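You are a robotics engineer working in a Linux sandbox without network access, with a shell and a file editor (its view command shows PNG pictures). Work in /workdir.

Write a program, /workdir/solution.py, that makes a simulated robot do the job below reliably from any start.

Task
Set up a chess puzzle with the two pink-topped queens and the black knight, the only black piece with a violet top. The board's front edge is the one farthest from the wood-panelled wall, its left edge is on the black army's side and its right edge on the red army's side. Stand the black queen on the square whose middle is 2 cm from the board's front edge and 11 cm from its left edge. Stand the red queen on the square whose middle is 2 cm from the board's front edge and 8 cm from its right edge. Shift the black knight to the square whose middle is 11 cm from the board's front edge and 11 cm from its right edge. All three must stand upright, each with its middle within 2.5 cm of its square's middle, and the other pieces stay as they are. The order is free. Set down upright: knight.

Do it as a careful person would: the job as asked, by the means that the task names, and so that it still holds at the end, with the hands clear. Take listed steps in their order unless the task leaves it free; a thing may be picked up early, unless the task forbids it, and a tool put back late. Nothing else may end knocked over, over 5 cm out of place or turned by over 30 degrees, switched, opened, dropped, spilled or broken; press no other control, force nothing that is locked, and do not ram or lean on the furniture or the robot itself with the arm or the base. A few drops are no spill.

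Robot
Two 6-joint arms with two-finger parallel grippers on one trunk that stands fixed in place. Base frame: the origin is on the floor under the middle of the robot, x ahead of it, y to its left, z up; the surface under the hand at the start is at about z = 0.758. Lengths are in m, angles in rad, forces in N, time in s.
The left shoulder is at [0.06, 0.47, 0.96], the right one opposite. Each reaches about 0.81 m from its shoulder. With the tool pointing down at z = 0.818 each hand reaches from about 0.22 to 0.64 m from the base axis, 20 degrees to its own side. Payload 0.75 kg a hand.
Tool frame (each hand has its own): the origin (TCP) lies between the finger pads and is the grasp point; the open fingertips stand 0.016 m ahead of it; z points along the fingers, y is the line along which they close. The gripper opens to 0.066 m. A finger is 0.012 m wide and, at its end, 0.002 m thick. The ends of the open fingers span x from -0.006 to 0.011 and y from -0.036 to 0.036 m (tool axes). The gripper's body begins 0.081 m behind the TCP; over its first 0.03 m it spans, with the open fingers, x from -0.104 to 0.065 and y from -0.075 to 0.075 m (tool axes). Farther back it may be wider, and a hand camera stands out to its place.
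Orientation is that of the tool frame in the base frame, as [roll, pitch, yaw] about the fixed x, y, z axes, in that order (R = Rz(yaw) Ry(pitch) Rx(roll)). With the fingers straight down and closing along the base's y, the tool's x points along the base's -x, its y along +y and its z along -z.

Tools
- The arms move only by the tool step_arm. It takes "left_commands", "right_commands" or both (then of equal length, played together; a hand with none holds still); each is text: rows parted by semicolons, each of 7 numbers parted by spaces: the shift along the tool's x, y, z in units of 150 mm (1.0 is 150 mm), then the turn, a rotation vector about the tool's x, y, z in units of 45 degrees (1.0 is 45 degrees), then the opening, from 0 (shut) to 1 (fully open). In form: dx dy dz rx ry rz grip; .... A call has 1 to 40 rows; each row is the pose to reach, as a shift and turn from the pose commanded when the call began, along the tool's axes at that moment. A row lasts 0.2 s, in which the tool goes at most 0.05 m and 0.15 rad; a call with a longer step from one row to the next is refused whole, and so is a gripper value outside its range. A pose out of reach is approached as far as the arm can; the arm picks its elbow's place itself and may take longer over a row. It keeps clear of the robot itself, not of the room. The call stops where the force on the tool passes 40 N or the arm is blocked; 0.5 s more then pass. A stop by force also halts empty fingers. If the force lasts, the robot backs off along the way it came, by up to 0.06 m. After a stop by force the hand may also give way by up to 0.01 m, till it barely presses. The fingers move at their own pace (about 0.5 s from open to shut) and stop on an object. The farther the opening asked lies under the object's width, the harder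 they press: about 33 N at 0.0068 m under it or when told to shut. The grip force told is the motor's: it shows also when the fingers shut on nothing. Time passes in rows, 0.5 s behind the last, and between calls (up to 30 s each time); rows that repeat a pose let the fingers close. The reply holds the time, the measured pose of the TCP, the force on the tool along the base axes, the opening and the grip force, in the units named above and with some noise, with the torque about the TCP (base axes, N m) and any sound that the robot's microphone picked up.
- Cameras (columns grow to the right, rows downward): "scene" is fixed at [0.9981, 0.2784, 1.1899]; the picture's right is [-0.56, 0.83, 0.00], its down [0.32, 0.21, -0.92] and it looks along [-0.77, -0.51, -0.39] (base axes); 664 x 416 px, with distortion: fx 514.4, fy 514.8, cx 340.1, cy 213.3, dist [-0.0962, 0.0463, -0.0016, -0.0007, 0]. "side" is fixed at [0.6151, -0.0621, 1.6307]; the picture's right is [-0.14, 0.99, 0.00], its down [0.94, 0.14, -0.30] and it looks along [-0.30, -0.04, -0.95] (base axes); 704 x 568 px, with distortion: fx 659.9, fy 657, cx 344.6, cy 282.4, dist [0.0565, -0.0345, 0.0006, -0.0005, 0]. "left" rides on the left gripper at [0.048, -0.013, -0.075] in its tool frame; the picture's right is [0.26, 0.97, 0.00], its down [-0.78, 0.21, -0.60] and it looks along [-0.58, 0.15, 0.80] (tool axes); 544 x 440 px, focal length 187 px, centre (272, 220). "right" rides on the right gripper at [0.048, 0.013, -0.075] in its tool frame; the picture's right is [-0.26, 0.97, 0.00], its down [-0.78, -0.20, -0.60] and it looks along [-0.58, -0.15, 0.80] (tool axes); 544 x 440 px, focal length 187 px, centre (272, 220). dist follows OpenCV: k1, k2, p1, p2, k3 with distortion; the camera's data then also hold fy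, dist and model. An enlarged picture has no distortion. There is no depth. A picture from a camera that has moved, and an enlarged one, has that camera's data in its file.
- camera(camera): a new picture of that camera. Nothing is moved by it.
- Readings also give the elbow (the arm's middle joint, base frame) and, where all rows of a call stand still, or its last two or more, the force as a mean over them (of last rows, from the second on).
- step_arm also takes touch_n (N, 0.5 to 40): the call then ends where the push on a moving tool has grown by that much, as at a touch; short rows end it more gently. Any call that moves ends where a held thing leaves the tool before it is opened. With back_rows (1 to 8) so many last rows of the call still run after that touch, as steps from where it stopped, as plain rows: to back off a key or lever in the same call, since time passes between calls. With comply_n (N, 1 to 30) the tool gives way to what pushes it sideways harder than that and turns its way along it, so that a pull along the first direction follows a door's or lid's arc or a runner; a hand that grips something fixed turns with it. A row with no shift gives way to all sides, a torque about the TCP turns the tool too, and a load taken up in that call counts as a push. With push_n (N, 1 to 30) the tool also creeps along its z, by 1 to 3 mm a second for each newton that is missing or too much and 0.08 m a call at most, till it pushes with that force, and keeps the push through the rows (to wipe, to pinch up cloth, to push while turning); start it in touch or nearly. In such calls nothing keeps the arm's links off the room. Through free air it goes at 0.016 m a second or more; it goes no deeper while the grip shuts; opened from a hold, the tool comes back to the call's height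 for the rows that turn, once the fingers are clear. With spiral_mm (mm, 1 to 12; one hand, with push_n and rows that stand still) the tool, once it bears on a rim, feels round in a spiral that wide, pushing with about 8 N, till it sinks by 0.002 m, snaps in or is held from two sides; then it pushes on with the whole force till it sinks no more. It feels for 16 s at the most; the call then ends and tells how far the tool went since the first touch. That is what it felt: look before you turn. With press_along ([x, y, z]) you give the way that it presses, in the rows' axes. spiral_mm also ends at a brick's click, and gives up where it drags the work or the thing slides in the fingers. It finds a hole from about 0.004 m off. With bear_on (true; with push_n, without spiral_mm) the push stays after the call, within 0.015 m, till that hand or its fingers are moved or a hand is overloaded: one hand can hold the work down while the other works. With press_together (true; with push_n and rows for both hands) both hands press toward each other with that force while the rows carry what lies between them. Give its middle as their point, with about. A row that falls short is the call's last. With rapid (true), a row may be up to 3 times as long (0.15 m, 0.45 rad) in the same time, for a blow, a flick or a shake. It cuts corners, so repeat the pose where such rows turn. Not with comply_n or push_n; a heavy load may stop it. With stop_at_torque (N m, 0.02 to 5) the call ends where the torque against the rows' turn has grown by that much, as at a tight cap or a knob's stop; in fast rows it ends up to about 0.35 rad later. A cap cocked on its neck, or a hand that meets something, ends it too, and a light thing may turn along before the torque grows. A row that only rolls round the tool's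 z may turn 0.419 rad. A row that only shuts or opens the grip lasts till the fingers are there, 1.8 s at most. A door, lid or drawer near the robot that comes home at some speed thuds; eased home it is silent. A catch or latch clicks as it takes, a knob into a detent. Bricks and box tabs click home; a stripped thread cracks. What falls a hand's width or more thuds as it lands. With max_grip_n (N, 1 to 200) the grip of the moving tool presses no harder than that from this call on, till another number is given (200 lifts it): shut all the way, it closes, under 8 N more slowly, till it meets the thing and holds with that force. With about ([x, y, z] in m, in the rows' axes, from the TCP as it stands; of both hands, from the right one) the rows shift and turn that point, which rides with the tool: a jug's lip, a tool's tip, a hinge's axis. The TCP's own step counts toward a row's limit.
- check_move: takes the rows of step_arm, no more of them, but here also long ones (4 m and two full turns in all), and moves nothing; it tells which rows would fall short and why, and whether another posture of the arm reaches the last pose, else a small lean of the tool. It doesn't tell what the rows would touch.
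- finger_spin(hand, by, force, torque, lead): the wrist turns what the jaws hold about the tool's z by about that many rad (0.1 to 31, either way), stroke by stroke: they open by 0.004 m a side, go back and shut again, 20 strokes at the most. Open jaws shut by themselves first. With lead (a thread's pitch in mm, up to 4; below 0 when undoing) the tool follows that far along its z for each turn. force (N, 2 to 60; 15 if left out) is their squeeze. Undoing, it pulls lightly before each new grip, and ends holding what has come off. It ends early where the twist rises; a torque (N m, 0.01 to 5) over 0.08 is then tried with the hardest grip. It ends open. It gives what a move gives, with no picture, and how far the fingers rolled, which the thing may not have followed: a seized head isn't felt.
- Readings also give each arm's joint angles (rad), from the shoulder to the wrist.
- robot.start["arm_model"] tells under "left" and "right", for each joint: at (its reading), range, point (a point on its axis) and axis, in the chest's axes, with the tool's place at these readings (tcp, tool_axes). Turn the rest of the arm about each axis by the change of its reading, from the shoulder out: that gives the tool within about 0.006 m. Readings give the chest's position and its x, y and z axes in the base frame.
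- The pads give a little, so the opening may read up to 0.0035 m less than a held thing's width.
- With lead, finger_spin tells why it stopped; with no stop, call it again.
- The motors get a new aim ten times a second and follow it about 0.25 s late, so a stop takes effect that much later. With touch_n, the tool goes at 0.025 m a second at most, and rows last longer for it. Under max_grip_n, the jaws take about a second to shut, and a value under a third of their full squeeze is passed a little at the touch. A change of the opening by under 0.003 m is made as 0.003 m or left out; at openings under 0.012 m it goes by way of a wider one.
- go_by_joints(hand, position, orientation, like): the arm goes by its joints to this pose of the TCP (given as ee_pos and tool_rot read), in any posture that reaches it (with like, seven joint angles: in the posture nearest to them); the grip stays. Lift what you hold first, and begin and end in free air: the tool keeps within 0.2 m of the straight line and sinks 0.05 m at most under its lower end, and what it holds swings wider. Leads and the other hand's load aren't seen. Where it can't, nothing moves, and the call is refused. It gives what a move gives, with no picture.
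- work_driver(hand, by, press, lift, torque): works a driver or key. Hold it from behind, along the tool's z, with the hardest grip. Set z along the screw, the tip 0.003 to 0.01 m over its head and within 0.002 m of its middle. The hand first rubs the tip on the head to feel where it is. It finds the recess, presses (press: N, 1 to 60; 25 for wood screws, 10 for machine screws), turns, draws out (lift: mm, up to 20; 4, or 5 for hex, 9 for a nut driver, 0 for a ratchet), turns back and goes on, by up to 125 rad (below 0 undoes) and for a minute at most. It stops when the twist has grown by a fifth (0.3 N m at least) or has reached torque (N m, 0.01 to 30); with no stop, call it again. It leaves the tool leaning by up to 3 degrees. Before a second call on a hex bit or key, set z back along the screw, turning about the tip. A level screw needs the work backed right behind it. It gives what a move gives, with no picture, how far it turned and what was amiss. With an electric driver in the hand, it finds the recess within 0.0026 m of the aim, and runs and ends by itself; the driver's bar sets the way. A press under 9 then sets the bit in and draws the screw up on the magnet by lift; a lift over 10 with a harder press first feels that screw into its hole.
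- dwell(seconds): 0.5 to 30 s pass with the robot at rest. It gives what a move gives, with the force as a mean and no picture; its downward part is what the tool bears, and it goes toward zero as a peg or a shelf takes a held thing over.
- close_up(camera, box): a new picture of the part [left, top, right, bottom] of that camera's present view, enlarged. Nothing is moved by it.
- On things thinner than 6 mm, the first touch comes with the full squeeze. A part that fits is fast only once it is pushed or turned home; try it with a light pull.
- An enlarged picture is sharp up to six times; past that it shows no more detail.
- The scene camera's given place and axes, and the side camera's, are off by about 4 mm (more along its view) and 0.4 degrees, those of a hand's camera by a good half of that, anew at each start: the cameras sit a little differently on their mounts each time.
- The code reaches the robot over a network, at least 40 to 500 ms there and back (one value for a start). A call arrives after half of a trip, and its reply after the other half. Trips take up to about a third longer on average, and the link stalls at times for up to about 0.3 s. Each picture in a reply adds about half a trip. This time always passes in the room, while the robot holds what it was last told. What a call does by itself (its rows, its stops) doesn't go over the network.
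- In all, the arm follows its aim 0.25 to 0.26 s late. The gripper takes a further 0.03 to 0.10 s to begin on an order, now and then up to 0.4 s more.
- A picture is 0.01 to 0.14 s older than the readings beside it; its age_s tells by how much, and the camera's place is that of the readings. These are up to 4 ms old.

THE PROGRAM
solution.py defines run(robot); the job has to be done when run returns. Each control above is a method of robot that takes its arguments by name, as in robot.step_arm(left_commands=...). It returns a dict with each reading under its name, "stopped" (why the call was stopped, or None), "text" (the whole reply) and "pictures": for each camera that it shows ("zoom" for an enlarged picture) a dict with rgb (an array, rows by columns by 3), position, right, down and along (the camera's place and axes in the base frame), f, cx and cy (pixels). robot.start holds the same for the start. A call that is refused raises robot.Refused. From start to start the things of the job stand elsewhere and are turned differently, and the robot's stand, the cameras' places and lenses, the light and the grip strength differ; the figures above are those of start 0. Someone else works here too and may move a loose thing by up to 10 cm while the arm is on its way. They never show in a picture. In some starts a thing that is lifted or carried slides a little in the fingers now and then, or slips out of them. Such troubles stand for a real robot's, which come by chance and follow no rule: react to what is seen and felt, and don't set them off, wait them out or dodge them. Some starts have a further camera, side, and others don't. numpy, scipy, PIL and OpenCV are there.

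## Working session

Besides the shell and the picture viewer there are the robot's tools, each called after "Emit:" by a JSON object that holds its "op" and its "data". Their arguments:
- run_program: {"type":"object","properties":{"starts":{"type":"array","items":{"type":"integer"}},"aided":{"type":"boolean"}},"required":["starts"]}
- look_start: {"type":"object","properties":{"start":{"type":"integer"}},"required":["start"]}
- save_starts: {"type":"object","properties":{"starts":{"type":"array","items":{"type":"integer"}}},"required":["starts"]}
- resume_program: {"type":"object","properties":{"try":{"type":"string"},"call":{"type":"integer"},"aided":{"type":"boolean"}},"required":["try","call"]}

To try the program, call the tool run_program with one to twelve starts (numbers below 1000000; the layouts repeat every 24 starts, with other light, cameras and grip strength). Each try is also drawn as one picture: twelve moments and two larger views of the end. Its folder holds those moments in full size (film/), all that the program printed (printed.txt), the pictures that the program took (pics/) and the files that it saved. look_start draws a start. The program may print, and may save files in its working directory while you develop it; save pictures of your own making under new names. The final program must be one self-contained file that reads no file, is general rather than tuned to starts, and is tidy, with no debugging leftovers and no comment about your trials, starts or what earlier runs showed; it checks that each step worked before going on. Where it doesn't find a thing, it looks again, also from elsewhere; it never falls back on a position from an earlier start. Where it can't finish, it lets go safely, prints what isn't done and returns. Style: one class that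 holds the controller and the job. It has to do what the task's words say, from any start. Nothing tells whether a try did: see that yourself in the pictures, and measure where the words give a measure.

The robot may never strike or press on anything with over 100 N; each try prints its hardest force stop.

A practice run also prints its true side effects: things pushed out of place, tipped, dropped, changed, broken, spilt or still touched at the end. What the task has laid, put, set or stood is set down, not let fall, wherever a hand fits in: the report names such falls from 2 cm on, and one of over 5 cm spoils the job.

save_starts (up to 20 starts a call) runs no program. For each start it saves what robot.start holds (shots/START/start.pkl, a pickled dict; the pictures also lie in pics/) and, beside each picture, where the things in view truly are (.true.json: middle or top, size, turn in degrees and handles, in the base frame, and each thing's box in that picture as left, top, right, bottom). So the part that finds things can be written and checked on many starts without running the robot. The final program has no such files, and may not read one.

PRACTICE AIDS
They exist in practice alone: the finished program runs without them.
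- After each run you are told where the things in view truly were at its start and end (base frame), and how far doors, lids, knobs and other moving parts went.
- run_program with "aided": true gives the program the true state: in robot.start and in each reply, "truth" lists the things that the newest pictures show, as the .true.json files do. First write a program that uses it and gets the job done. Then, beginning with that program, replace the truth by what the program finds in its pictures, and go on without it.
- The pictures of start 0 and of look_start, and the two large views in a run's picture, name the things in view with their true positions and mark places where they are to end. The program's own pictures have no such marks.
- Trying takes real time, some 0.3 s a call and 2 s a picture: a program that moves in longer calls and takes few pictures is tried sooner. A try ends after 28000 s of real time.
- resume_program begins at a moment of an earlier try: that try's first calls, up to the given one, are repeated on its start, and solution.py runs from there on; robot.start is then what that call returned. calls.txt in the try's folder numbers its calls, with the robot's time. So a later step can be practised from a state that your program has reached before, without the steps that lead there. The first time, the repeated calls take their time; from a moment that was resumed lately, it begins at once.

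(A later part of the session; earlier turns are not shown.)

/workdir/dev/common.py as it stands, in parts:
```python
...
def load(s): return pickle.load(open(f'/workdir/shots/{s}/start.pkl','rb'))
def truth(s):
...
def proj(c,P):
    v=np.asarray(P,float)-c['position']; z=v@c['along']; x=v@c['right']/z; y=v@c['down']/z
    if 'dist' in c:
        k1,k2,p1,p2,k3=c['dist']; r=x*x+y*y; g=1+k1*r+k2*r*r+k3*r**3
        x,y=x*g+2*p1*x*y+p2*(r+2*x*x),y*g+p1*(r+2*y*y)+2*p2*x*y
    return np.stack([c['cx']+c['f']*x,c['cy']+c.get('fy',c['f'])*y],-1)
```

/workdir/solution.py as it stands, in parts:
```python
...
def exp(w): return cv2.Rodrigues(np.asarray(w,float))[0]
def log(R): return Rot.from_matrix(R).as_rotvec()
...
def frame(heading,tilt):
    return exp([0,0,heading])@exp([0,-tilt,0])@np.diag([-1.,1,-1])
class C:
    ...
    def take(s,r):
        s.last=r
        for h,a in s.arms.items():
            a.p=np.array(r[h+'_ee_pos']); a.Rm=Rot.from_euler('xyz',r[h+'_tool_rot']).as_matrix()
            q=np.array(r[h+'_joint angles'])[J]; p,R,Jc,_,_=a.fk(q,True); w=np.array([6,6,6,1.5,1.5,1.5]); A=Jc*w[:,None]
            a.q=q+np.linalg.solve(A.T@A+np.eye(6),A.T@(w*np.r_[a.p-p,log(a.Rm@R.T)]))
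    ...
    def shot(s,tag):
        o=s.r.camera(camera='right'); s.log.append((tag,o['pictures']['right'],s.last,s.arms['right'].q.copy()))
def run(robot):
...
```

```bash
cd /workdir; mkdir -p src; cat > src/a_head.py <<'E'
"""Set up the chess puzzle: both queens onto the board, the black knight onto its new square.

The board's squares serve as a calibration target for all cameras. That gives the true pose of
the hand, which the motors read only roughly, and a map of the pieces, found by their coloured
tops. Each piece is measured again just before it is gripped, while it is held and after it has
been set down; one that was moved or has slipped is looked for and taken again.

Poses are pairs (p, R) in the base frame. The board's frame has its origin in the middle of the
playing surface, x toward the red army (right) and y toward the back edge. A piece's frame has
its origin in the middle of its top, z from foot to top and x toward a corner.
"""
from types import SimpleNamespace

import cv2
import numpy as np
from scipy.ndimage import maximum_filter1d
from scipy.optimize import least_squares
from scipy.spatial.transform import Rotation

UP = np.array([0.0, 0.0, 1.0])

# The folding board. Its halves lie a seam apart; each has its own pitch and shift of the files.
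BOARD_HALF = 0.1235
BOARD_THICKNESS = 0.020
MAT_THICKNESS = 0.018
SQUARE = 0.028
HALF_SEAM = 0.0017
FILES_OF_HALF = {-1: (0.02819, -0.0018), 1: (0.02796, 0.0)}

# Where the task wants each piece, in the board's frame.
GOALS = {
    "black knight": (BOARD_HALF - 0.11, 0.11 - BOARD_HALF),
    "black queen": (0.11 - BOARD_HALF, 0.02 - BOARD_HALF),
    "red queen": (BOARD_HALF - 0.08, 0.02 - BOARD_HALF),
}
GOAL_TOLERANCE = 0.012

# The pieces are prisms; low and high bound the hue, saturation and value of their tops.
KINDS = {
    name: SimpleNamespace(name=name, low=low, high=high, height=height, corners=corners, radius=radius)
    for name, low, high, height, corners, radius in (
        ("pawn", (125, 0.50, 0.20), (172, 1.00, 1), 0.0297, 12, 0.0092),
        ("rook", (190, 0.55, 0.35), (221, 1.00, 1), 0.0352, 4, 0.0133),
        ("knight", (228, 0.45, 0.22), (262, 1.00, 1), 0.0404, 5, 0.0110),
        ("bishop", (48, 0.62, 0.40), (68, 1.00, 1), 0.0404, 8, 0.0103),
        ("queen", (285, 0.15, 0.35), (340, 0.64, 1), 0.0460, 6, 0.0104),
        ("king", (336, 0.65, 0.42), (352, 1.00, 1), 0.0510, 8, 0.0101),
    )
}

# The hand, in tool axes. The fingers converge, so they pinch close to their ends.
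PINCH = np.array([0.003, 0.0, 0.0125])
FULL_GAP = 0.066
GRIP_FORCE = 20.0
# Straight stretches of a finger's outline as its hand's camera sees it; y counts from the pad.
FINGER_OUTLINE = np.array([
    [[0.0080, 0.0032, 0.0137], [0.0145, 0.0169, -0.0181]],
    [[-0.0018, -0.0001, 0.0153], [0.0077, 0.0, 0.0155]],
    [[-0.0119, 0.0027, -0.0123], [-0.0018, -0.0001, 0.0153]],
])
# Spheres (x, y, z, radius) round the camera, the bracket opposite, the motor and the rail.
HAND_BODY = np.array(
    [[0.054, 0.0145, -0.083, 0.014], [0.034, 0.0145, -0.088, 0.010], [-0.097, 0, -0.125, 0.036],
     [-0.050, 0, -0.135, 0.020], [-0.005, 0, -0.130, 0.038], [0, 0, -0.190, 0.040]]
    + [[x, y, -0.094, 0.016] for x in (-0.013, 0.013) for y in np.linspace(-0.064, 0.064, 7)]
)

# The arm: which of the seven readings are joints, and how far the wrist is taken from the shoulder.
JOINTS = [0, 1, 3, 4, 5, 6]
EASY_REACH = 0.578
FULL_REACH = 0.598
# The joints' motion that stretches the arm; near full reach it hardly moves the tool.
STRETCH = np.array([0.0, -1.0, 2.0, 0.0, -1.0, 0.0])

TRAVEL_HEIGHT = 0.10
CARRY_CLEARANCE = 0.014


def turn(vector):
    """The rotation matrix of a rotation vector."""
    return cv2.Rodrigues(np.asarray(vector, float))[0]


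def turn_vector(matrix):
    return Rotation.from_matrix(matrix).as_rotvec()


def unit(vectors):
    return vectors / (np.linalg.norm(vectors, axis=-1, keepdims=True) + 1e-12)


def wrap(angle, period=2 * np.pi):
    return (angle + period / 2) % period - period / 2


def bearing(vector):
    return np.arctan2(vector[1], vector[0])


def tool_axes(heading, lean):
    """The tool with its fingers leaning from straight down toward the heading, closing level."""
    return turn(heading * UP) @ turn([0, -lean, 0]) @ np.diag([-1.0, 1.0, -1.0])


def project(view, points):
    """Pixels of points; those behind the camera land far outside the picture."""
    local = (points - view.p) @ view.R
    return local[..., :2] / np.maximum(local[..., 2:], 1e-6) * view.focus + view.centre


def rays(view, pixels):
    flat = (np.asarray(pixels, float) - view.centre) / view.focus
    return unit(np.concatenate([flat, np.ones_like(flat[..., :1])], -1) @ view.R.T)


def on_level(view, pixels, z):
    """Where the rays of these pixels meet the height z."""
    ray = rays(view, pixels)
    return view.p + ray * (z - view.p[2]) / np.minimum(ray[..., 2:], -1e-3)


def sample(image, pixels):
    """The image's values at these pixels, zero outside it."""
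    shape = pixels.shape[:-1]
    grid = np.clip(pixels, -1e4, 1e4).reshape(-1, shape[-1], 2).astype(np.float32)
    return cv2.remap(image, grid, None, cv2.INTER_LINEAR).reshape(*shape, *image.shape[2:])


def steepest_rise(profiles):
    """Where each row rises most steeply, from -1 (its start) to 1 (its end)."""
    slope = np.gradient(cv2.GaussianBlur(profiles, (0, 1), 1.5), axis=1)
    row, last = np.arange(len(slope)), slope.shape[1] - 1
    peak = np.clip(slope.argmax(1), 1, last - 1)
    before, at, after = slope[row, peak - 1], slope[row, peak], slope[row, peak + 1]
    peak = peak + np.clip(0.5 * (before - after) / np.minimum(before - 2 * at + after, -1e-6), -1, 1)
    return 2 * peak / last - 1


class ChessPuzzle:
    """The controller and the job. A step that didn't work raises RuntimeError."""

    def __init__(self, robot):
        self.robot = robot
        self.random = np.random.default_rng(0)
        self.arms = {side: self.make_arm(side) for side in ("left", "right")}
        self.arm = self.arms["right"]
        self.read(robot.start)
        for side, arm in self.arms.items():
            camera = self.make_view(robot.start["pictures"][side], side)
            arm.mount = (arm.R.T @ (camera.p - arm.p), arm.R.T @ camera.R)
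        self.fixed = {name: self.make_view(picture, name)
                      for name, picture in robot.start["pictures"].items() if name not in self.arms}
        self.squares, self.light, self.edges, self.edge_normals = self.board_pattern()
        self.board = None
        self.mat_front = None
        self.pieces = []
        self.named = {}
        self.held = None

E
cat > src/b_arm.py <<'E'
    # ------------------------------------------------------------------ kinematics

    def make_arm(self, side):
        start = self.robot.start
        model = start["arm_model"][side]
        chest, chest_axes = np.array(start["chest position"]), np.array(start["chest axes"])
        points = chest + np.array(model["point"])[JOINTS] @ chest_axes
        tcp = chest + np.array(model["tcp"]) @ chest_axes
        # The readings' error is modelled by offsets of the joints, of the tool and of the base.
        spread = np.r_[0.015, 0.01, 0.01, 0.05, 0.03, 0.04, [0.002] * 3, [0.01] * 3, [0.005] * 3, [0.008] * 3]
        return SimpleNamespace(
            side=side, zero=np.array(model["at"])[JOINTS], points=points, tcp=tcp, shoulder=points[1],
            axes=unit(np.array(model["axis"])[JOINTS] @ chest_axes),
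            tool=turn(turn_vector((np.array(model["tool_axes"]) @ chest_axes).T)),
            hand_length=np.linalg.norm(tcp - points[4]),
            length=np.linalg.norm(points[2] - points[1]) + np.linalg.norm(points[4] - points[2]),
            offsets=np.zeros(18), offset_cov=np.diag(spread ** 2), lag_bias=np.zeros(6),
            command=None, opening=FULL_GAP, calibrated=False)

    def read(self, reply):
        """Take over a reply's readings; the tool's pose refines the coarsely told joint angles."""
        weight = np.array([6, 6, 6, 1.5, 1.5, 1.5])
        for side, arm in self.arms.items():
            arm.p = np.array(reply[f"{side}_ee_pos"])
            arm.R = Rotation.from_euler("xyz", reply[f"{side}_tool_rot"]).as_matrix()
            arm.gap = reply[f"{side}_finger_gap"]
            q = np.array(reply[f"{side}_joint angles"])[JOINTS]
            p, R, jacobian = self.forward(arm, q)
            rows = jacobian * weight[:, None]
            miss = weight * np.r_[arm.p - p, turn_vector(arm.R @ R.T)]
            arm.q = q + np.linalg.solve(rows.T @ rows + np.eye(6), rows.T @ miss)

    @staticmethod
    def forward(arm, q):
        """The tool's pose as it would be read at the joint angles q, and its Jacobian."""
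        R, shift, axes, points = np.eye(3), np.zeros(3), [], []
        for axis, point, angle in zip(arm.axes, arm.points, q - arm.zero):
            axes.append(R @ axis)
            points.append(R @ point + shift)
            step = turn(axis * angle)
            shift = shift + R @ (point - step @ point)
            R = R @ step
        p = R @ arm.tcp + shift
        return p, R @ arm.tool, np.hstack([np.cross(axes, p - np.array(points)), axes]).T

    def error_model(self, q):
        """The read pose at q, and the matrix that takes the offsets to the tool's shift and turn."""
        p, R, jacobian = self.forward(self.arm, q)
        return p, R, np.hstack([jacobian, np.kron(np.eye(2), R), np.eye(6)])

    def true_pose(self, q=None):
        """Where the tool truly is, now or at the joint angles q."""
        p, R, model = self.error_model(self.arm.q if q is None else q)
        error = model @ self.arm.offsets
        return p + error[:3], turn(error[3:]) @ R

    def inverse(self, p, R, q, fine=False):
        """Joint angles near q for a true pose. A fine move spares the shoulder, which sticks most."""
        weight = np.array([1, 1, 1, 0.03, 0.03, 0.03] if fine else [1, 1, 1, 0.2, 0.2, 0.2])
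        q = q.copy()
        for _ in range(60):
            at, axes = self.true_pose(q)
            rows = self.forward(self.arm, q)[2] * weight[:, None] * [1, not fine, 1, 1, 1, 1]
            miss = weight * np.r_[p - at, turn_vector(R @ axes.T)]
            step = np.linalg.solve(rows.T @ rows + 1e-5 * np.eye(6), rows.T @ miss)
            q += step * min(1, 0.15 / (np.abs(step).max() + 1e-12))
            if np.abs(step).max() < 1e-4:
                break
        return q

    def wrist(self, p, R):
        """From the shoulder to the wrist, with the tool at this pose."""
        return p - self.arm.hand_length * R[:, 2] - self.arm.shoulder

    def wrist_angles(self, p, R):
        """How far the wrist is bent and the tool is rolled at this pose."""
        wrist = self.wrist(p, R)
        sag = np.arccos(min(1, np.linalg.norm(wrist) / self.arm.length))
        forearm = turn(sag * unit(np.cross(UP, wrist))) @ unit(wrist)
        hinge = np.cross(forearm, R[:, 2])
        return np.arccos(forearm @ R[:, 2]), np.arctan2(hinge @ R[:, 0], hinge @ R[:, 1])

    def stretch(self, p, R):
        """How far the motors have to take the wrist from the shoulder for this true pose."""
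        offsets = self.arm.offsets
        wrist = self.wrist(p, R)
        sag = np.arccos(min(1, np.linalg.norm(wrist) / self.arm.length))
        slant = R @ offsets[9:12] + offsets[15:]
        wrist += self.arm.hand_length * np.cross(slant, R[:, 2]) - R @ offsets[6:9] - offsets[12:15]
        return np.linalg.norm(wrist) + offsets[2] * self.arm.length * np.sin(sag) / 2

    def reachable(self, p, R, limit=FULL_REACH):
        if not 0.27 < self.stretch(p, R) <= limit:
            return False
        bend, roll = self.wrist_angles(p, R)
        return 0.3 < bend < 2.1 and abs(roll) < 2.85

    # ------------------------------------------------------------------ motion

    def lag(self, q, sense):
        """How far gravity and friction leave each joint off its aim when it last went in this sense."""
        p, R, _ = self.forward(self.arm, q)
        lever = np.linalg.norm(self.wrist(p, R)[:2])
        sag = np.array([0, 0.0515 * lever, 0.007, 0, 0, 0])
        friction = np.array([0.0033, 0.009 + 0.024 * lever, 0.0072, 0.0035, 0.0037, 0.004])
        return sag - sense * friction + self.arm.lag_bias

    def learn_lag(self, surprise, sliding):
        """Correct the lag from the joints that were sliding when a move ended."""
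        cov = 16 * np.outer(STRETCH, STRETCH) + np.eye(6)
        gain = cov[:, sliding] @ np.linalg.inv(cov[np.ix_(sliding, sliding)] + np.eye(sliding.sum()))
        self.arm.lag_bias = np.clip(self.arm.lag_bias + gain @ surprise[sliding], -0.03, 0.03)

    def send(self, poses, **options):
        """Command these poses, a row each, and tell whether the call ran to its end."""
        arm = self.arm
        origin, axes = arm.command
        rows = [np.r_[axes.T @ (p - origin) / 0.15, turn_vector(axes.T @ R) / (np.pi / 4), arm.opening / FULL_GAP]
                for p, R in poses]
        text = "; ".join(" ".join(f"{number:.6f}" for number in row) for row in rows)
        reply = self.robot.step_arm(**{f"{arm.side}_commands": text}, **options)
        self.read(reply)
        arm.command = (arm.p, arm.R) if reply["stopped"] else poses[-1]
        if self.held and (arm.gap < 0.010 or "left the" in (reply["stopped"] or "")):
            raise RuntimeError("the piece slipped out of the fingers")
        return not reply["stopped"]

    def follow(self, path, touching=False):
        """Take the joints along a path, aiming past it by their lag; at its end they are eased."""
        arm = self.arm
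        sense, settled, reversed_at, aims = np.zeros(6), arm.q, arm.q, []
        for q in path:
            going = np.abs(q - settled) > 0.0008
            new_sense = np.where(going, np.sign(q - settled), sense)
            reversed_at = np.where(new_sense != sense, settled, reversed_at)
            sense, settled = new_sense, np.where(going, q, settled)
            if not aims:
                aims.append(arm.q - self.lag(arm.q, sense))
            aims.append(q - self.lag(q, sense))
        aims += [aims[-1], path[-1] - self.lag(path[-1], 0.3 * sense)]
        poses = [arm.command]
        for aim in aims:
            poses += self.between(poses[-1], self.forward(arm, aim)[:2], 0.045, 0.14)
        for first in range(1, len(poses), 40):
            if not self.send(poses[first:first + 40]):
                return False
        sliding = (arm.q - reversed_at) * sense > 0.004
        if sliding.any() and not touching:
            self.learn_lag(arm.q - path[-1], sliding)
        return True

    @staticmethod
    def between(start, end, step, angle):
        """Evenly spaced poses after start, up to end."""
        shift, rotation = end[0] - start[0], turn_vector(end[1] @ start[1].T)
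        count = int(max(np.linalg.norm(shift) / step, np.linalg.norm(rotation) / angle)) + 1
        return [(start[0] + part * shift, turn(part * rotation) @ start[1])
                for part in np.arange(1, count + 1) / count]

    def joint_path(self, waypoints, step, fine):
        """Joint angles, a set for each row, that take the tool through the waypoints and slow it at the ends."""
        poses = [self.true_pose()]
        for waypoint in waypoints:
            poses += self.between(poses[-1], waypoint, 0.008, 0.08)
        path, rows = [self.arm.q], [0.0]
        for (before, _), (p, R) in zip(poses, poses[1:]):
            excess = max(0, self.stretch(p, R) - FULL_REACH - 0.002)
            path.append(self.inverse(p - excess * unit(self.wrist(p, R)), R, path[-1], fine))
            swing = np.abs(path[-1] - path[-2]) / [0.06, 0.05, 0.07, 0.1, 0.1, 0.12]
            rows.append(rows[-1] + max(np.linalg.norm(p - before) / step, swing.max(), 1e-6))
        pace = np.cumsum(np.r_[0.5, np.ones(int(rows[-1])), 0.5])
        return np.array([np.interp(pace / pace[-1] * rows[-1], rows, joint) for joint in np.transpose(path)]).T

    def move(self, *waypoints, step=0.02, fine=False, touching=False):
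        """Move the tool through true poses. Friction alone can trip a stop, so one stop is followed by a slow try."""
        if self.follow(self.joint_path(waypoints, step, fine), touching) or touching:
            return
        here = self.true_pose()[0]
        nearest = int(np.argmin([np.linalg.norm(p - here) for p, _ in waypoints]))
        if not self.follow(self.joint_path(waypoints[nearest:], min(step, 0.006), fine)):
            raise RuntimeError("the arm is blocked")

    def home_in(self, p, R, tolerance=0.0012):
        """Bring the tool the last few millimetres to p."""
        for _ in range(3):
            if np.linalg.norm(self.true_pose()[0] - p) < tolerance:
                return
            self.move((p, R), step=0.005, fine=True)

    def raised(self, p, R):
        """This pose, lifted if need be so that the whole hand passes over every piece."""
        body = self.hand_spheres(p, R, FULL_GAP)
        lowest = min((body[:, 2] - body[:, 3]).min() + 0.016, p[2])
        return p + UP * max(0, self.board[0][2] + TRAVEL_HEIGHT - lowest), R

    def travel(self, p, R):
        """Take the empty hand up, over and down to a pose, rolling it the way its wrist allows."""
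        start, end = self.raised(*self.true_pose()), self.raised(p, R)
        waypoints = [start, end, (p, R)]
        if abs(self.wrist_angles(*start)[1] - self.wrist_angles(*end)[1]) > 2.4:
            middle = (start[0] + end[0]) / 2
            waypoints.insert(1, self.raised(*self.viewpoint(middle, 0.03)))
        self.move(*waypoints)

    def viewpoint(self, target, distance, swing=0.0):
        """The most upright easy pose that points at a target from this far, swung off the arm's direction."""
        for share in (1, 0.5, 0):
            heading = bearing(target - self.arm.shoulder) + share * swing
            for lean in np.radians(np.arange(0, 46, 3)):
                R = tool_axes(heading, lean)
                p = target - distance * R[:, 2]
                if self.reachable(p, R, EASY_REACH):
                    return p, R
        excess = max(0, self.stretch(p, R) - EASY_REACH)
        return p - excess * unit(self.wrist(p, R) * [1, 1, 0]), R

    def set_opening(self, gap, **options):
        self.arm.opening = gap
        self.send([self.arm.command] * 3, **options)

    def take_command(self):
        """Rise a little by the joints, which makes the commanded pose known exactly."""
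        arm = self.arm
        arm.command = (arm.p + 0.01 * UP, arm.R)
        try:
            reply = self.robot.go_by_joints(
                hand=arm.side, position=arm.command[0].tolist(), like=np.insert(arm.q, 2, 0).tolist(),
                orientation=Rotation.from_matrix(arm.R).as_euler("xyz").tolist())
        except self.robot.Refused:
            arm.command = (arm.p, arm.R)
        else:
            self.read(reply)

    def park(self):
        """Draw the hand back and up, clear of the work and of the other arm."""
        shoulder = self.arm.shoulder
        heading = -np.sign(shoulder[1]) * 0.75
        p = shoulder + [0.30 * np.cos(heading), 0.30 * np.sin(heading), 0.15]
        lifted = [self.raised(*self.true_pose())] if self.board else []
        self.move(*lifted, (p, tool_axes(heading, 0.15)), step=0.03)

E
cat > src/c_cam.py <<'E'
    # ------------------------------------------------------------------ cameras

    @staticmethod
    def make_view(picture, name):
        """A picture without distortion, with its camera's pose as told."""
        focus = np.array([picture["f"], picture.get("fy", picture["f"])], float)
        centre = np.array([picture["cx"], picture["cy"]]) - 0.5
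        rgb = np.ascontiguousarray(picture["rgb"], np.uint8)
        if picture.get("dist") is not None:
            matrix = np.array([[focus[0], 0, centre[0]], [0, focus[1], centre[1]], [0, 0, 1]])
            rgb = cv2.undistort(rgb, matrix, np.array(picture["dist"], float))
        rgb = rgb.astype(np.float32)
        axes = np.array([picture["right"], picture["down"], picture["along"]]).T
        return SimpleNamespace(
            name=name, rgb=rgb, hsv=cv2.cvtColor(cv2.GaussianBlur(rgb, (0, 0), 0.6) / 256, cv2.COLOR_RGB2HSV),
            size=np.array(rgb.shape[1::-1]), focus=focus, centre=centre,
            p=np.array(picture["position"], float), R=turn(turn_vector(axes)))

    def camera_pose(self, name):
        if name in self.fixed:
            return self.fixed[name].p, self.fixed[name].R
        p, R = self.true_pose()
        return p + R @ self.arm.mount[0], R @ self.arm.mount[1]

    def look(self, name=None):
        """A new picture with its camera's true pose; by default from the working hand."""
        name = name or self.arm.side
        view = self.make_view(self.robot.camera(camera=name)["pictures"][name], name)
        view.p, view.R = self.camera_pose(name)
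        return view

    def look_closely(self, point, radius, name=None):
        """An enlarged picture of what lies round a point, or None if that is out of view."""
        name = name or self.arm.side
        picture = self.robot.start["pictures"][name]
        p, R = self.camera_pose(name)
        local = (point - p) @ R
        if local[2] < 0.02:
            return None
        flat = local[:2] / local[2]
        bulge = 1 + picture["dist"][0] * min(flat @ flat, 1) if picture.get("dist") is not None else 1
        middle = flat * bulge * picture["f"] + [picture["cx"], picture["cy"]]
        size = np.array(np.shape(picture["rgb"])[1::-1])
        if (middle < 0).any() or (middle > size).any():
            return None
        half = size * np.clip(picture["f"] * radius * np.sqrt(1 + flat @ flat) / local[2] / size[1], 1 / 12, 0.45)
        middle = np.clip(middle, half, size - half)
        box = np.r_[middle - half, middle + half].round().astype(int).tolist()
        view = self.make_view(self.robot.close_up(camera=name, box=box)["pictures"]["zoom"], name)
        view.p, view.R = p, R
        return view

    def covered(self, view, pieces):
        """A mask of the pixels that these pieces and the camera's own fingers hide."""
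        bodies = [self.prism(piece, 0.0015) for piece in pieces]
        if view.name in self.arms:
            finger = np.array([[x, y, z] for z, xs, ys in ((0.017, (-0.003, 0.009), (-0.001, 0.004)),
                                                           (-0.04, (-0.024, 0.021), (0.005, 0.028)))
                               for x in xs for y in ys]) + [0, self.arm.gap / 2, 0]
            p, R = self.true_pose()
            bodies += [p + (finger * [1, side, 1]) @ R.T for side in (-1, 1)]
        mask = np.zeros(view.rgb.shape[:2], np.uint8)
        for corners in bodies:
            ahead = corners[(corners - view.p) @ view.R[:, 2] > 0.004]
            if len(ahead) > 2:
                pixels = np.clip(project(view, ahead), -2e4, 2e4).round().astype(np.int32)
                cv2.fillConvexPoly(mask, cv2.convexHull(pixels), 1)
        return mask

    def calibrate_mount(self, views):
        """Find how the camera sits on the hand from the open fingers' outline; tell whether that worked."""
        arm = self.arm
        lines = FINGER_OUTLINE + [0, arm.gap / 2, 0]
        lines = np.concatenate([lines, lines[:, ::-1] * [1, -1, 1]])
        along = np.repeat(lines[:, 1] - lines[:, 0], 12, 0)
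        points = np.repeat(lines[:, 0], 12, 0) + along * np.tile(np.linspace(0.12, 0.88, 12), 6)[:, None]
        camera = SimpleNamespace(p=arm.mount[0], R=arm.mount[1], focus=views[0].focus, centre=views[0].centre)
        normal = unit((project(camera, points + 0.01 * along) - project(camera, points))[:, ::-1] * [1, -1])
        # The fingers stay put while the background changes, so only they are dark in every picture.
        bright = np.max([view.rgb.mean(2) for view in views], 0)

        def contrast(image, pixels):
            return sample(image, pixels + 2 * normal) - sample(image, pixels - 2 * normal)

        steps = np.arange(-0.010, 0.0101, 0.001)
        shifts = np.stack(np.meshgrid(steps, steps, steps), -1).reshape(-1, 3)
        shift = shifts[contrast(np.minimum(bright, 130), project(camera, points - shifts[:, None])).sum(1).argmax()]
        for reach in (4.0, 3.0):
            pixels = project(camera, points - shift)
            profiles = sample(bright, pixels[:, None] + normal[:, None] * np.linspace(-reach, reach, 31)[:, None])
            edge = pixels + normal * reach * steepest_rise(profiles)[:, None]
            good = contrast(bright, edge) > 35
            fit = least_squares(lambda s: np.r_[((project(camera, points - s) - edge) * normal).sum(1) * good, 50 * s],
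                                shift, loss="cauchy", f_scale=0.5, x_scale=0.001)
            shift = fit.x
        good &= np.abs(fit.fun[:-3]) < 1
        if (good.reshape(2, -1).mean(1) < 0.55).any():
            return False
        arm.mount = (arm.mount[0] + shift, arm.mount[1])
        arm.offsets[6:9] -= shift
        return True

    # ------------------------------------------------------------------ the board

    @staticmethod
    def board_pattern():
        """The squares' middles, which are light, and points on the light ones' edges with inward normals."""
        squares, light, edges, normals = [], [], [], []
        for rank in range(8):
            half = -1 if rank < 4 else 1
            pitch, shift = FILES_OF_HALF[half]
            for file in range(8):
                middle = np.array([(rank - 3.5) * SQUARE + half * HALF_SEAM, (file - 3.5) * pitch + shift, 0])
                squares.append(middle)
                light.append((rank + file) % 2 == 0)
                for inward in np.array([[1, 0, 0], [-1, 0, 0], [0, 1, 0], [0, -1, 0]]):
                    if light[-1] and not (rank in (3, 4) and inward[0] == half):
                        for part in (-0.3, -0.1, 0.1, 0.3):
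                            edges.append(middle + (part * np.cross(UP, inward) - inward / 2) * [SQUARE, pitch, 0])
                            normals.append(inward)
        return np.array(squares), np.array(light), np.array(edges), np.array(normals, float)

    def from_board(self, points):
        return self.board[0] + np.asarray(points) @ self.board[1].T

    def to_board(self, points):
        return (points - self.board[0]) @ self.board[1]

    @staticmethod
    def shades(rgb):
        """1 for the colour of a light square, -1 for that of a red one, else 0."""
        r, g, b = np.moveaxis(rgb, -1, 0)
        light = (g > 0.78 * r) & (g < 1.2 * r) & (b > 0.52 * r) & (b < 1.15 * r) & (r > 75)
        red = (g < 0.66 * r) & (g > 0.2 * r) & (b > 0.6 * g) & (b < 0.7 * r) & (r > 45)
        return light.astype(np.float32) - red

    def match_board(self, view):
        """The board's rough pose in a view, but for half a turn, or None."""
        tops = [(kind, outline.mean(0)) for kind in KINDS.values() for outline in self.blobs(view, kind)]
        pawns = [pixel for kind, pixel in tops if kind.name == "pawn"]
        if len(pawns) < 4:
            return None
        cell = 0.004
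        grid = np.stack(np.meshgrid(*[np.arange(-62, 63) * cell] * 2, [0]), -1)[:, :, 0]
        patch = grid[20:-20, 20:-20]
        shades, best = self.shades(view.rgb), (0, None)
        for z in np.arange(0.70, 0.87, 0.02):
            middle = on_level(view, np.median(pawns, 0), z + KINDS["pawn"].height) * [1, 1, 0] + z * UP
            feet = np.array([on_level(view, pixel, z + kind.height) for kind, pixel in tops])
            near = feet[np.linalg.norm(feet - middle, axis=1) < 0.3]
            if len(near) < 4:
                continue
            middle[:2] = np.percentile(near, [10, 90], axis=0).mean(0)[:2]
            flat = sample(shades, project(view, middle + grid))
            bins = np.arange(-62.5, 63) * cell
            crowd = np.histogram2d(*(near - middle).T[1::-1], [bins, bins])[0].astype(np.float32)
            for yaw in np.radians(np.arange(0, 180, 3)):
                index = np.floor((patch @ turn(yaw * UP))[..., :2] / (SQUARE + HALF_SEAM / 4))
                inside = ((index >= -4) & (index < 4)).all(-1).astype(np.float32)
                pattern = (inside * (1 - 2 * (index.sum(-1) % 2))).astype(np.float32)
                score = cv2.matchTemplate(flat, pattern, cv2.TM_CCORR) + 25 * cv2.matchTemplate(crowd, inside, cv2.TM_CCORR)
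                row, column = np.unravel_index(score.argmax(), score.shape)
                if score.max() > best[0]:
                    best = (score.max(), (middle + grid[row + 42, column + 42], turn(yaw * UP)))
        return best[1]

    @staticmethod
    def displaced(view, pivot, change):
        """The view with its camera shifted by change[:3] and turned about the pivot by change[3:]."""
        rotation = turn(change[3:])
        pose = {"p": pivot + change[:3] + rotation @ (view.p - pivot), "R": rotation @ view.R}
        return SimpleNamespace(**{**vars(view), **pose})

    def rough_registration(self, view, pivot, cov):
        """Among likely displacements of the camera, the one that best matches squares and tops."""
        quarters = np.array([[x, y, 0] for x in (-0.007, 0.007) for y in (-0.007, 0.007)])
        marks = [(self.shades(view.rgb), self.from_board((self.squares[:, None] + quarters).reshape(-1, 3)),
                  np.repeat(2.0 * self.light - 1, 4))]
        for kind in KINDS.values():
            tops = [piece.p for piece in self.pieces if piece.kind is kind]
            if tops:
                marks.append((cv2.inRange(view.hsv, kind.low, kind.high), np.array(tops), 3 / 255))
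        best, root = np.zeros(6), np.linalg.cholesky(cov)
        for spread in (1.3, 0.5, 0.2):
            changes = best + spread * self.random.normal(size=(3000, 6)) @ root.T
            changes[0] = best
            rotations = Rotation.from_rotvec(changes[:, 3:]).as_matrix()
            score = -0.3 * (np.linalg.solve(root, changes.T) ** 2).sum(0)
            for image, points, weight in marks:
                moved = pivot + (points - pivot - changes[:, None, :3]) @ rotations
                score += (sample(image, project(view, moved)) * weight).sum(1)
            best = changes[score.argmax()]
        return best

    def register(self, view, pivot, cov, search=True):
        """Fit the camera to the squares' edges: its displacement and that one's covariance, or None."""
        points, inward = self.from_board(self.edges), self.edge_normals @ self.board[1].T
        prior = np.linalg.inv(np.linalg.cholesky(cov))
        change = self.rough_registration(view, pivot, cov) if search else np.zeros(6)
        for reach in (0.011, 0.008, 0.005, 0.003, 0.003):
            camera = self.displaced(view, pivot, change)
            across = points[:, None] + inward[:, None] * np.linspace(-reach, reach, 41)[:, None]
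            where = steepest_rise(sample(view.rgb, project(camera, across))[..., 1])
            found = points + inward * reach * where[:, None]
            edge, inner, outer = (project(camera, found + inward * side) for side in (0, 0.004, -0.0025))
            in_sight = sample(1 - self.covered(camera, self.pieces), edge) > 0
            good = (in_sight & (np.abs(where) < 0.9) & (self.shades(sample(view.rgb, inner)) > 0)
                    & (self.shades(sample(view.rgb, outer)) < 0))
            if good.sum() < 25:
                return None
            normal = unit((project(camera, found + 0.001 * np.cross(inward, UP)) - edge)[good, ::-1] * [1, -1])

            def miss(trial):
                return ((project(self.displaced(view, pivot, trial), points[good]) - edge[good]) * normal).sum(1)

            for _ in range(4):
                now = miss(change)
                slope = np.array([(miss(change + step) - now) / 1e-5 for step in 1e-5 * np.eye(6)]).T
                scale = max(0.7, 2 * np.median(np.abs(now)))
                weight = 1 / np.hypot(scale, now)
                rows = np.vstack([slope * weight[:, None], prior])
                change = change - np.linalg.lstsq(rows, np.r_[now * weight, prior @ change], rcond=None)[0]
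        if (np.abs(miss(change)) < 1).sum() < max(25, 0.3 * in_sight.sum()) or np.linalg.norm(prior @ change) > 8:
            return None
        return change, np.linalg.inv(rows.T @ rows)

    def register_hand(self):
        """Take a picture from the hand and, if it shows the board, learn the readings' error from it."""
        arm, view = self.arm, self.look()
        arm.offset_cov[12:, 12:] += np.diag([0.0004 ** 2] * 3 + [0.0012 ** 2] * 3)
        model = self.error_model(arm.q)[2]
        cov = model @ arm.offset_cov @ model.T + np.diag([0.0002 ** 2] * 3 + [0.001 ** 2] * 3)
        fit = self.register(view, self.true_pose()[0], cov, search=not arm.calibrated)
        view.registered = fit is not None
        if fit:
            gain = arm.offset_cov @ model.T @ np.linalg.inv(cov)
            arm.offsets += gain @ fit[0]
            arm.offset_cov -= gain @ (cov - fit[1]) @ gain.T
            view.p, view.R = self.camera_pose(arm.side)
        return view

    def board_from(self, view):
        """Take the board's pose from this view alone; tell whether it was found."""
        self.board = self.match_board(view)
        if self.board is None:
            return False
        slant = 0.01 if view.name in self.fixed else 0.06
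        fit = self.register(view, self.board[0], np.diag([0.02 ** 2] * 3 + [slant ** 2] * 2 + [0.05 ** 2]), False)
        self.board = fit and (self.board[0] - fit[0][:3], turn(-fit[0][5] * UP) @ self.board[1])
        return fit is not None

    def find_board(self):
        """Find the board with a fixed camera, or else with the hand's, sweeping the table."""
        for name in sorted(self.fixed):
            view = self.look(name)
            rough = self.match_board(view)
            if rough and self.board_from(self.look_closely(rough[0], 0.15, name) or view):
                return
        for heading in (0.45, 0.0, 0.9):
            p = self.arm.shoulder + [0.46 * np.cos(heading), 0.46 * np.sin(heading), 0.06]
            self.move((p, tool_axes(heading, 0.3)))
            if self.board_from(self.look()):
                self.arm.offset_cov[12:, 12:] += np.diag([0.02 ** 2] * 3 + [0, 0, 0.05 ** 2])
                return
        raise RuntimeError("the board was not found")

    def register_fixed(self):
        """Correct the fixed cameras' poses by the board; gives their enlarged pictures of it."""
        views = []
        for name, camera in self.fixed.items():
            view = self.look_closely(self.board[0], 0.15, name)
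            fit = view and self.register(view, self.board[0], np.diag([0.008 ** 2] * 3 + [0.008 ** 2] * 3))
            if fit:
                views.append(self.displaced(view, self.board[0], fit[0]))
                camera.p, camera.R = views[-1].p, views[-1].R
        return views

    def measure_mat(self, views):
        """Find the front edge of the dark mat that the board lies on."""
        ys = -BOARD_HALF - np.arange(0.0, 0.3, 0.002)
        lines = np.array([[[x, y, -BOARD_THICKNESS] for y in ys] for x in np.linspace(-0.12, 0.12, 13)])
        found = []
        for view in views:
            pixels = project(view, self.from_board(lines))
            r, _, b = np.moveaxis(sample(view.rgb, pixels), -1, 0)
            wood = (r > 90) & (r > 1.08 * b) | (r > 240)
            mat = ~wood & (sample(1 - self.covered(view, self.pieces), pixels) > 0)
            for line_wood, line_mat in zip(wood, mat):
                found += [ys[i] for i in range(6, len(ys) - 8) if line_mat[i - 6:i].all() and line_wood[i:i + 8].all()]
        if len(found) < 5:
            raise RuntimeError("the edge of the mat was not found")
        self.mat_front = np.median(found)

    def surfaces(self, points):
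        """For board, mat and table: how far each point lies outside it, and its height."""
        local = self.to_board(points)
        beyond = np.abs(local[..., :2]) - BOARD_HALF
        board = np.linalg.norm(np.maximum(beyond, 0), axis=-1) + np.minimum(beyond.max(-1), 0)
        outside = np.stack([board, self.mat_front - local[..., 1], -np.ones_like(board)], -1)
        return outside, self.board[0][2] - np.cumsum([0, BOARD_THICKNESS, MAT_THICKNESS])

    def level(self, point):
        """The height of the surface under a point."""
        outside, heights = self.surfaces(point)
        return heights[outside <= 0].max()

E
cat > src/d_pieces.py <<'E'
    # ------------------------------------------------------------------ seeing the pieces

    @staticmethod
    def prism(piece, margin=0.0):
        """The corners of a piece: those of its top, then those of its foot."""
        kind = piece.kind
        angles = np.arange(kind.corners) * 2 * np.pi / kind.corners
        ring = (kind.radius + margin) * np.stack([np.cos(angles), np.sin(angles), 0 * angles], -1)
        return piece.p + np.vstack([ring + margin * UP, ring - kind.height * UP]) @ piece.R.T

    @staticmethod
    def middle(piece):
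        return piece.p - piece.kind.height / 2 * piece.R[:, 2]

    @staticmethod
    def blobs(view, kind):
        """The outlines of the patches that have the colour of this kind's top."""
        mask = cv2.inRange(view.hsv, kind.low, kind.high)
        mask = cv2.morphologyEx(mask, cv2.MORPH_OPEN, cv2.getStructuringElement(cv2.MORPH_CROSS, (3, 3)))
        outlines = cv2.findContours(mask, cv2.RETR_EXTERNAL, cv2.CHAIN_APPROX_NONE)[0]
        return [outline[:, 0].astype(float) for outline in outlines if cv2.contourArea(outline) >= 10]

    @staticmethod
    def sharpen(view, outline):
        """Points of a patch's outline, moved onto the edge where its colour ends."""
        normal = unit((np.roll(outline, 2, 0) - np.roll(outline, -2, 0))[:, ::-1] * [1, -1])
        keep = slice(None, None, 1 + len(outline) // 120)
        outline, normal = outline[keep], normal[keep]
        colours = sample(view.rgb, outline[:, None] + normal[:, None] * np.linspace(-2, 3, 21)[:, None])
        profiles = (colours * unit(colours[:, -1] - colours[:, 0])[:, None]).sum(-1)
        return outline + normal * (0.5 + 2.5 * steepest_rise(profiles))[:, None]

    def standing_in(self, view, kind):
        """The pieces of a kind whose whole tops show in this view as they would on a standing piece."""
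        found = []
        area = kind.corners / 2 * kind.radius ** 2 * np.sin(2 * np.pi / kind.corners)
        for outline in self.blobs(view, kind):
            if (outline < 2).any() or (outline > view.size - 3).any():
                continue
            edge, fits = self.sharpen(view, outline), []
            for z in self.surfaces(self.board[0])[1]:
                flat = on_level(view, edge, z + kind.height)
                moments = cv2.moments((1000 * (flat - flat[0])[:, :2]).astype(np.float32))
                size = moments["m00"] / 1e6 / area
                if not 0.72 < size < 1.3:
                    continue
                top = flat[0] + np.array([moments["m10"], moments["m01"], 0]) / moments["m00"] / 1000
                spokes = (flat - top) @ [1, 1j, 0]
                if abs(self.level(top) - z) < 0.001 and np.percentile(np.abs(spokes), 95) < 1.25 * kind.radius:
                    spin = np.angle(((np.abs(spokes) - np.abs(spokes).mean()) * np.exp(1j * kind.corners * np.angle(spokes))).sum())
                    sight = view.p - top
                    weight = (sight[2] / (sight @ sight)) ** 2 * view.focus[0] / (0.01 + np.log(size) ** 2)
                    fits.append(SimpleNamespace(kind=kind, p=top, R=turn(spin / kind.corners * UP), weight=weight, size=size))
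            if fits:
                found.append(min(fits, key=lambda fit: abs(np.log(fit.size))))
        return found

    def standing(self, views, kind):
        """The standing pieces of a kind, merged over the views; the best seen come first."""
        sightings = sorted((piece for view in views for piece in self.standing_in(view, kind)), key=lambda s: -s.weight)
        groups = []
        for sighting in sightings:
            group = next((g for g in groups if np.linalg.norm(g[0].p - sighting.p) < 0.014), None)
            if group:
                group.append(sighting)
            else:
                groups.append([sighting])
        return [SimpleNamespace(kind=kind, R=group[0].R, sightings=len(group),
                                p=np.average([s.p for s in group], 0, [s.weight for s in group]))
                for group in groups]

    def redness(self, piece, views):
        """How red a standing piece's body is (black below 0.2, red above), or None if it doesn't show.

        The glossy sides mirror the ground when seen from above, so steep views are left out.
        """
        values = []
        for view in views:
            sight = view.p - piece.p
            if unit(sight)[2] > 0.8:
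                continue
            toward = unit(sight * [1, 1, 0])
            points = np.array([piece.p + 0.009 * turn(angle * UP) @ toward - depth * UP
                               for angle in (-0.6, -0.3, 0, 0.3, 0.6) for depth in (0.006, 0.009, 0.012, 0.016)])
            nearer = [other for other in self.pieces if (other.p - piece.p) @ toward > 0.012]
            pixels = project(view, points)
            r, g, _ = sample(view.rgb, pixels)[sample(1 - self.covered(view, nearer), pixels) > 0].T
            values += list((r - g) / (r + g + 40))
        return np.median(values) if len(values) >= 5 else None

    def fit_top(self, piece, view, play, slant):
        """Fit a piece's pose to its top's outline in an enlarged view; tell whether that worked.

        play is how far the top may lie from where it is thought to be along each base axis,
        slant how far the piece may be tilted from that.
        """
        kind = piece.kind
        outlines = [o for o in self.blobs(view, kind) if len(o) > 40] if view else []
        if not outlines:
            return False
        expected = project(view, piece.p)
        outline = min(outlines, key=lambda o: np.linalg.norm(o.mean(0) - expected) / len(o))
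        edge = self.sharpen(view, outline)
        edge = edge[((edge > 3) & (edge < view.size - 4)).all(1)]
        if len(edge) < 25:
            return False
        sight, sector = rays(view, edge), 2 * np.pi / kind.corners

        def pose(x):
            return piece.p + x[:3], piece.R @ turn([x[3], x[4], 0]) @ turn(x[5] * UP)

        def miss(x):
            p, R = pose(x)
            eye, ray = (view.p - p) @ R, sight @ R
            spokes = (eye - ray * eye[2] / ray[:, 2:]) @ [1, 1j, 0]
            off = np.abs(spokes) * np.cos(np.angle(spokes) % sector - sector / 2) - kind.radius * np.cos(sector / 2)
            return off / 0.0002

        def cost(x):
            off = miss(x)
            return np.r_[np.sign(off) * np.sqrt(np.log1p(off ** 2) * 60 / len(off)), x[:3] / play, x[3:5] / slant]

        ray, play = unit(sight.mean(0)), np.asarray(play, float)
        depth = (ray / play ** 2) @ (piece.p - view.p) / ((ray / play ** 2) @ ray)
        fit = min((least_squares(cost, np.r_[view.p + depth * ray - piece.p, 0, 0, spin], max_nfev=40,
                                 x_scale=[0.001] * 3 + [0.05] * 3) for spin in (0, sector / 3, -sector / 3)),
                  key=lambda result: result.cost)
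        if np.mean(np.abs(miss(fit.x)) < 2) < 0.6 or np.abs(fit.fun[-5:]).max() > 4:
            return False
        piece.p, piece.R = pose(fit.x)
        return True

    def survey_views(self):
        """Pictures of the board from the hand at varied poses; they also calibrate the arm."""
        views = []
        self.arm.opening = FULL_GAP
        for x, y, distance, swing in ((0.02, 0.0, 0.20, 0.0), (0.04, 0.05, 0.16, 0.6), (-0.07, 0.02, 0.17, 0.0),
                                      (-0.05, -0.10, 0.16, 0.3), (0.03, -0.12, 0.16, -0.9), (0.03, -0.27, 0.16, 0.0),
                                      (0.10, -0.27, 0.14, 0.5), (0.0, -0.2, 0.20, -0.4), (0.08, -0.05, 0.22, 0.0)):
            self.travel(*self.raised(*self.viewpoint(self.from_board([x, y, 0]), distance, swing)))
            views.append(self.register_hand())
            if len(views) >= 6 and sum(view.registered for view in views) >= 4 and self.calibrate_mount(views):
                self.arm.calibrated = True
                return [view for view in views if view.registered]
        raise RuntimeError("the hand's camera could not be calibrated on the board")

    def orient_board(self, views):
        """Turn the board's frame so that its x points to the red army; tell whether the armies were told apart."""
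        sides = {False: [], True: []}
        for piece in self.pieces:
            redness = self.redness(piece, views)
            if redness is not None:
                sides[bool(self.to_board(piece.p)[0] > 0)].append(redness)
        if min(map(len, sides.values())) < 3:
            return False
        if np.median(sides[True]) < np.median(sides[False]):
            self.board = (self.from_board([0, FILES_OF_HALF[-1][1], 0]), self.board[1] @ turn(np.pi * UP))
        return True

    def survey(self):
        """Find the board, calibrate the cameras and map the pieces."""
        self.find_board()
        self.mat_front = -BOARD_HALF
        views = self.register_fixed()
        self.pieces = [piece for kind in KINDS.values() for piece in self.standing(views, kind)]
        if not self.orient_board(views):
            raise RuntimeError("the armies were not told apart")
        views = self.register_fixed()
        wide = [self.look(name) for name in self.fixed]
        hand = self.survey_views()
        self.measure_mat(hand)
        views += hand + wide
        self.pieces = [piece for kind in KINDS.values() for piece in self.standing(views, kind)]
        for name in GOALS:
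            army, kind = name.split()
            rated = [(self.redness(piece, views), piece) for piece in self.pieces if piece.kind.name == kind]
            rated = [(value, piece) for value, piece in rated if value is not None and (value > 0.2) == (army == "red")]
            self.named[name] = max(rated, key=lambda pair: pair[1].sightings)[1]

E
cat > src/e_job.py <<'E'
    # ------------------------------------------------------------------ planning

    def hand_spheres(self, p, R, gap):
        """Spheres (x, y, z, radius) that cover the hand at this pose and opening."""
        back = np.array([0.0015, 0.005, 0.009, 0.014, 0.02, 0.027, 0.035, 0.045, 0.058, 0.072, 0.086])
        taper = np.minimum(back, 0.055)
        radius = 0.0014 + 0.165 * taper
        finger = np.vstack([np.stack([x, gap / 2 + 0.103 * taper + radius, 0.0158 - back, radius], -1)
                            for x in (0.0085 + 0.205 * taper - 0.7 * radius, 0.003 - 0.08 * taper,
                                      -0.0025 - 0.37 * taper + 0.7 * radius)])
        mirror = 1 if self.arm.side == "right" else -1
        spheres = np.vstack([finger, finger * [1, -1, 1, 1], HAND_BODY * [1, mirror, 1, 1]])
        return np.c_[p + spheres[:, :3] @ R.T, spheres[:, 3]]

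    @staticmethod
    def piece_spheres(kind, p, R):
        depths = np.linspace(kind.radius, kind.height - kind.radius, 4)
        return np.c_[p - depths[:, None] * R[:, 2], np.full(4, kind.radius)]

    def obstacles(self, but):
        """Upright cylinders (x, y, top, radius) round all pieces but one."""
        cylinders = []
        for piece in self.pieces:
            if piece is not but and piece.R[2, 2] > 0.9:
                cylinders.append([*piece.p, piece.kind.radius])
            elif piece is not but:
                cylinders += list(self.piece_spheres(piece.kind, piece.p, piece.R) + [0, 0, 0.011, 0.004])
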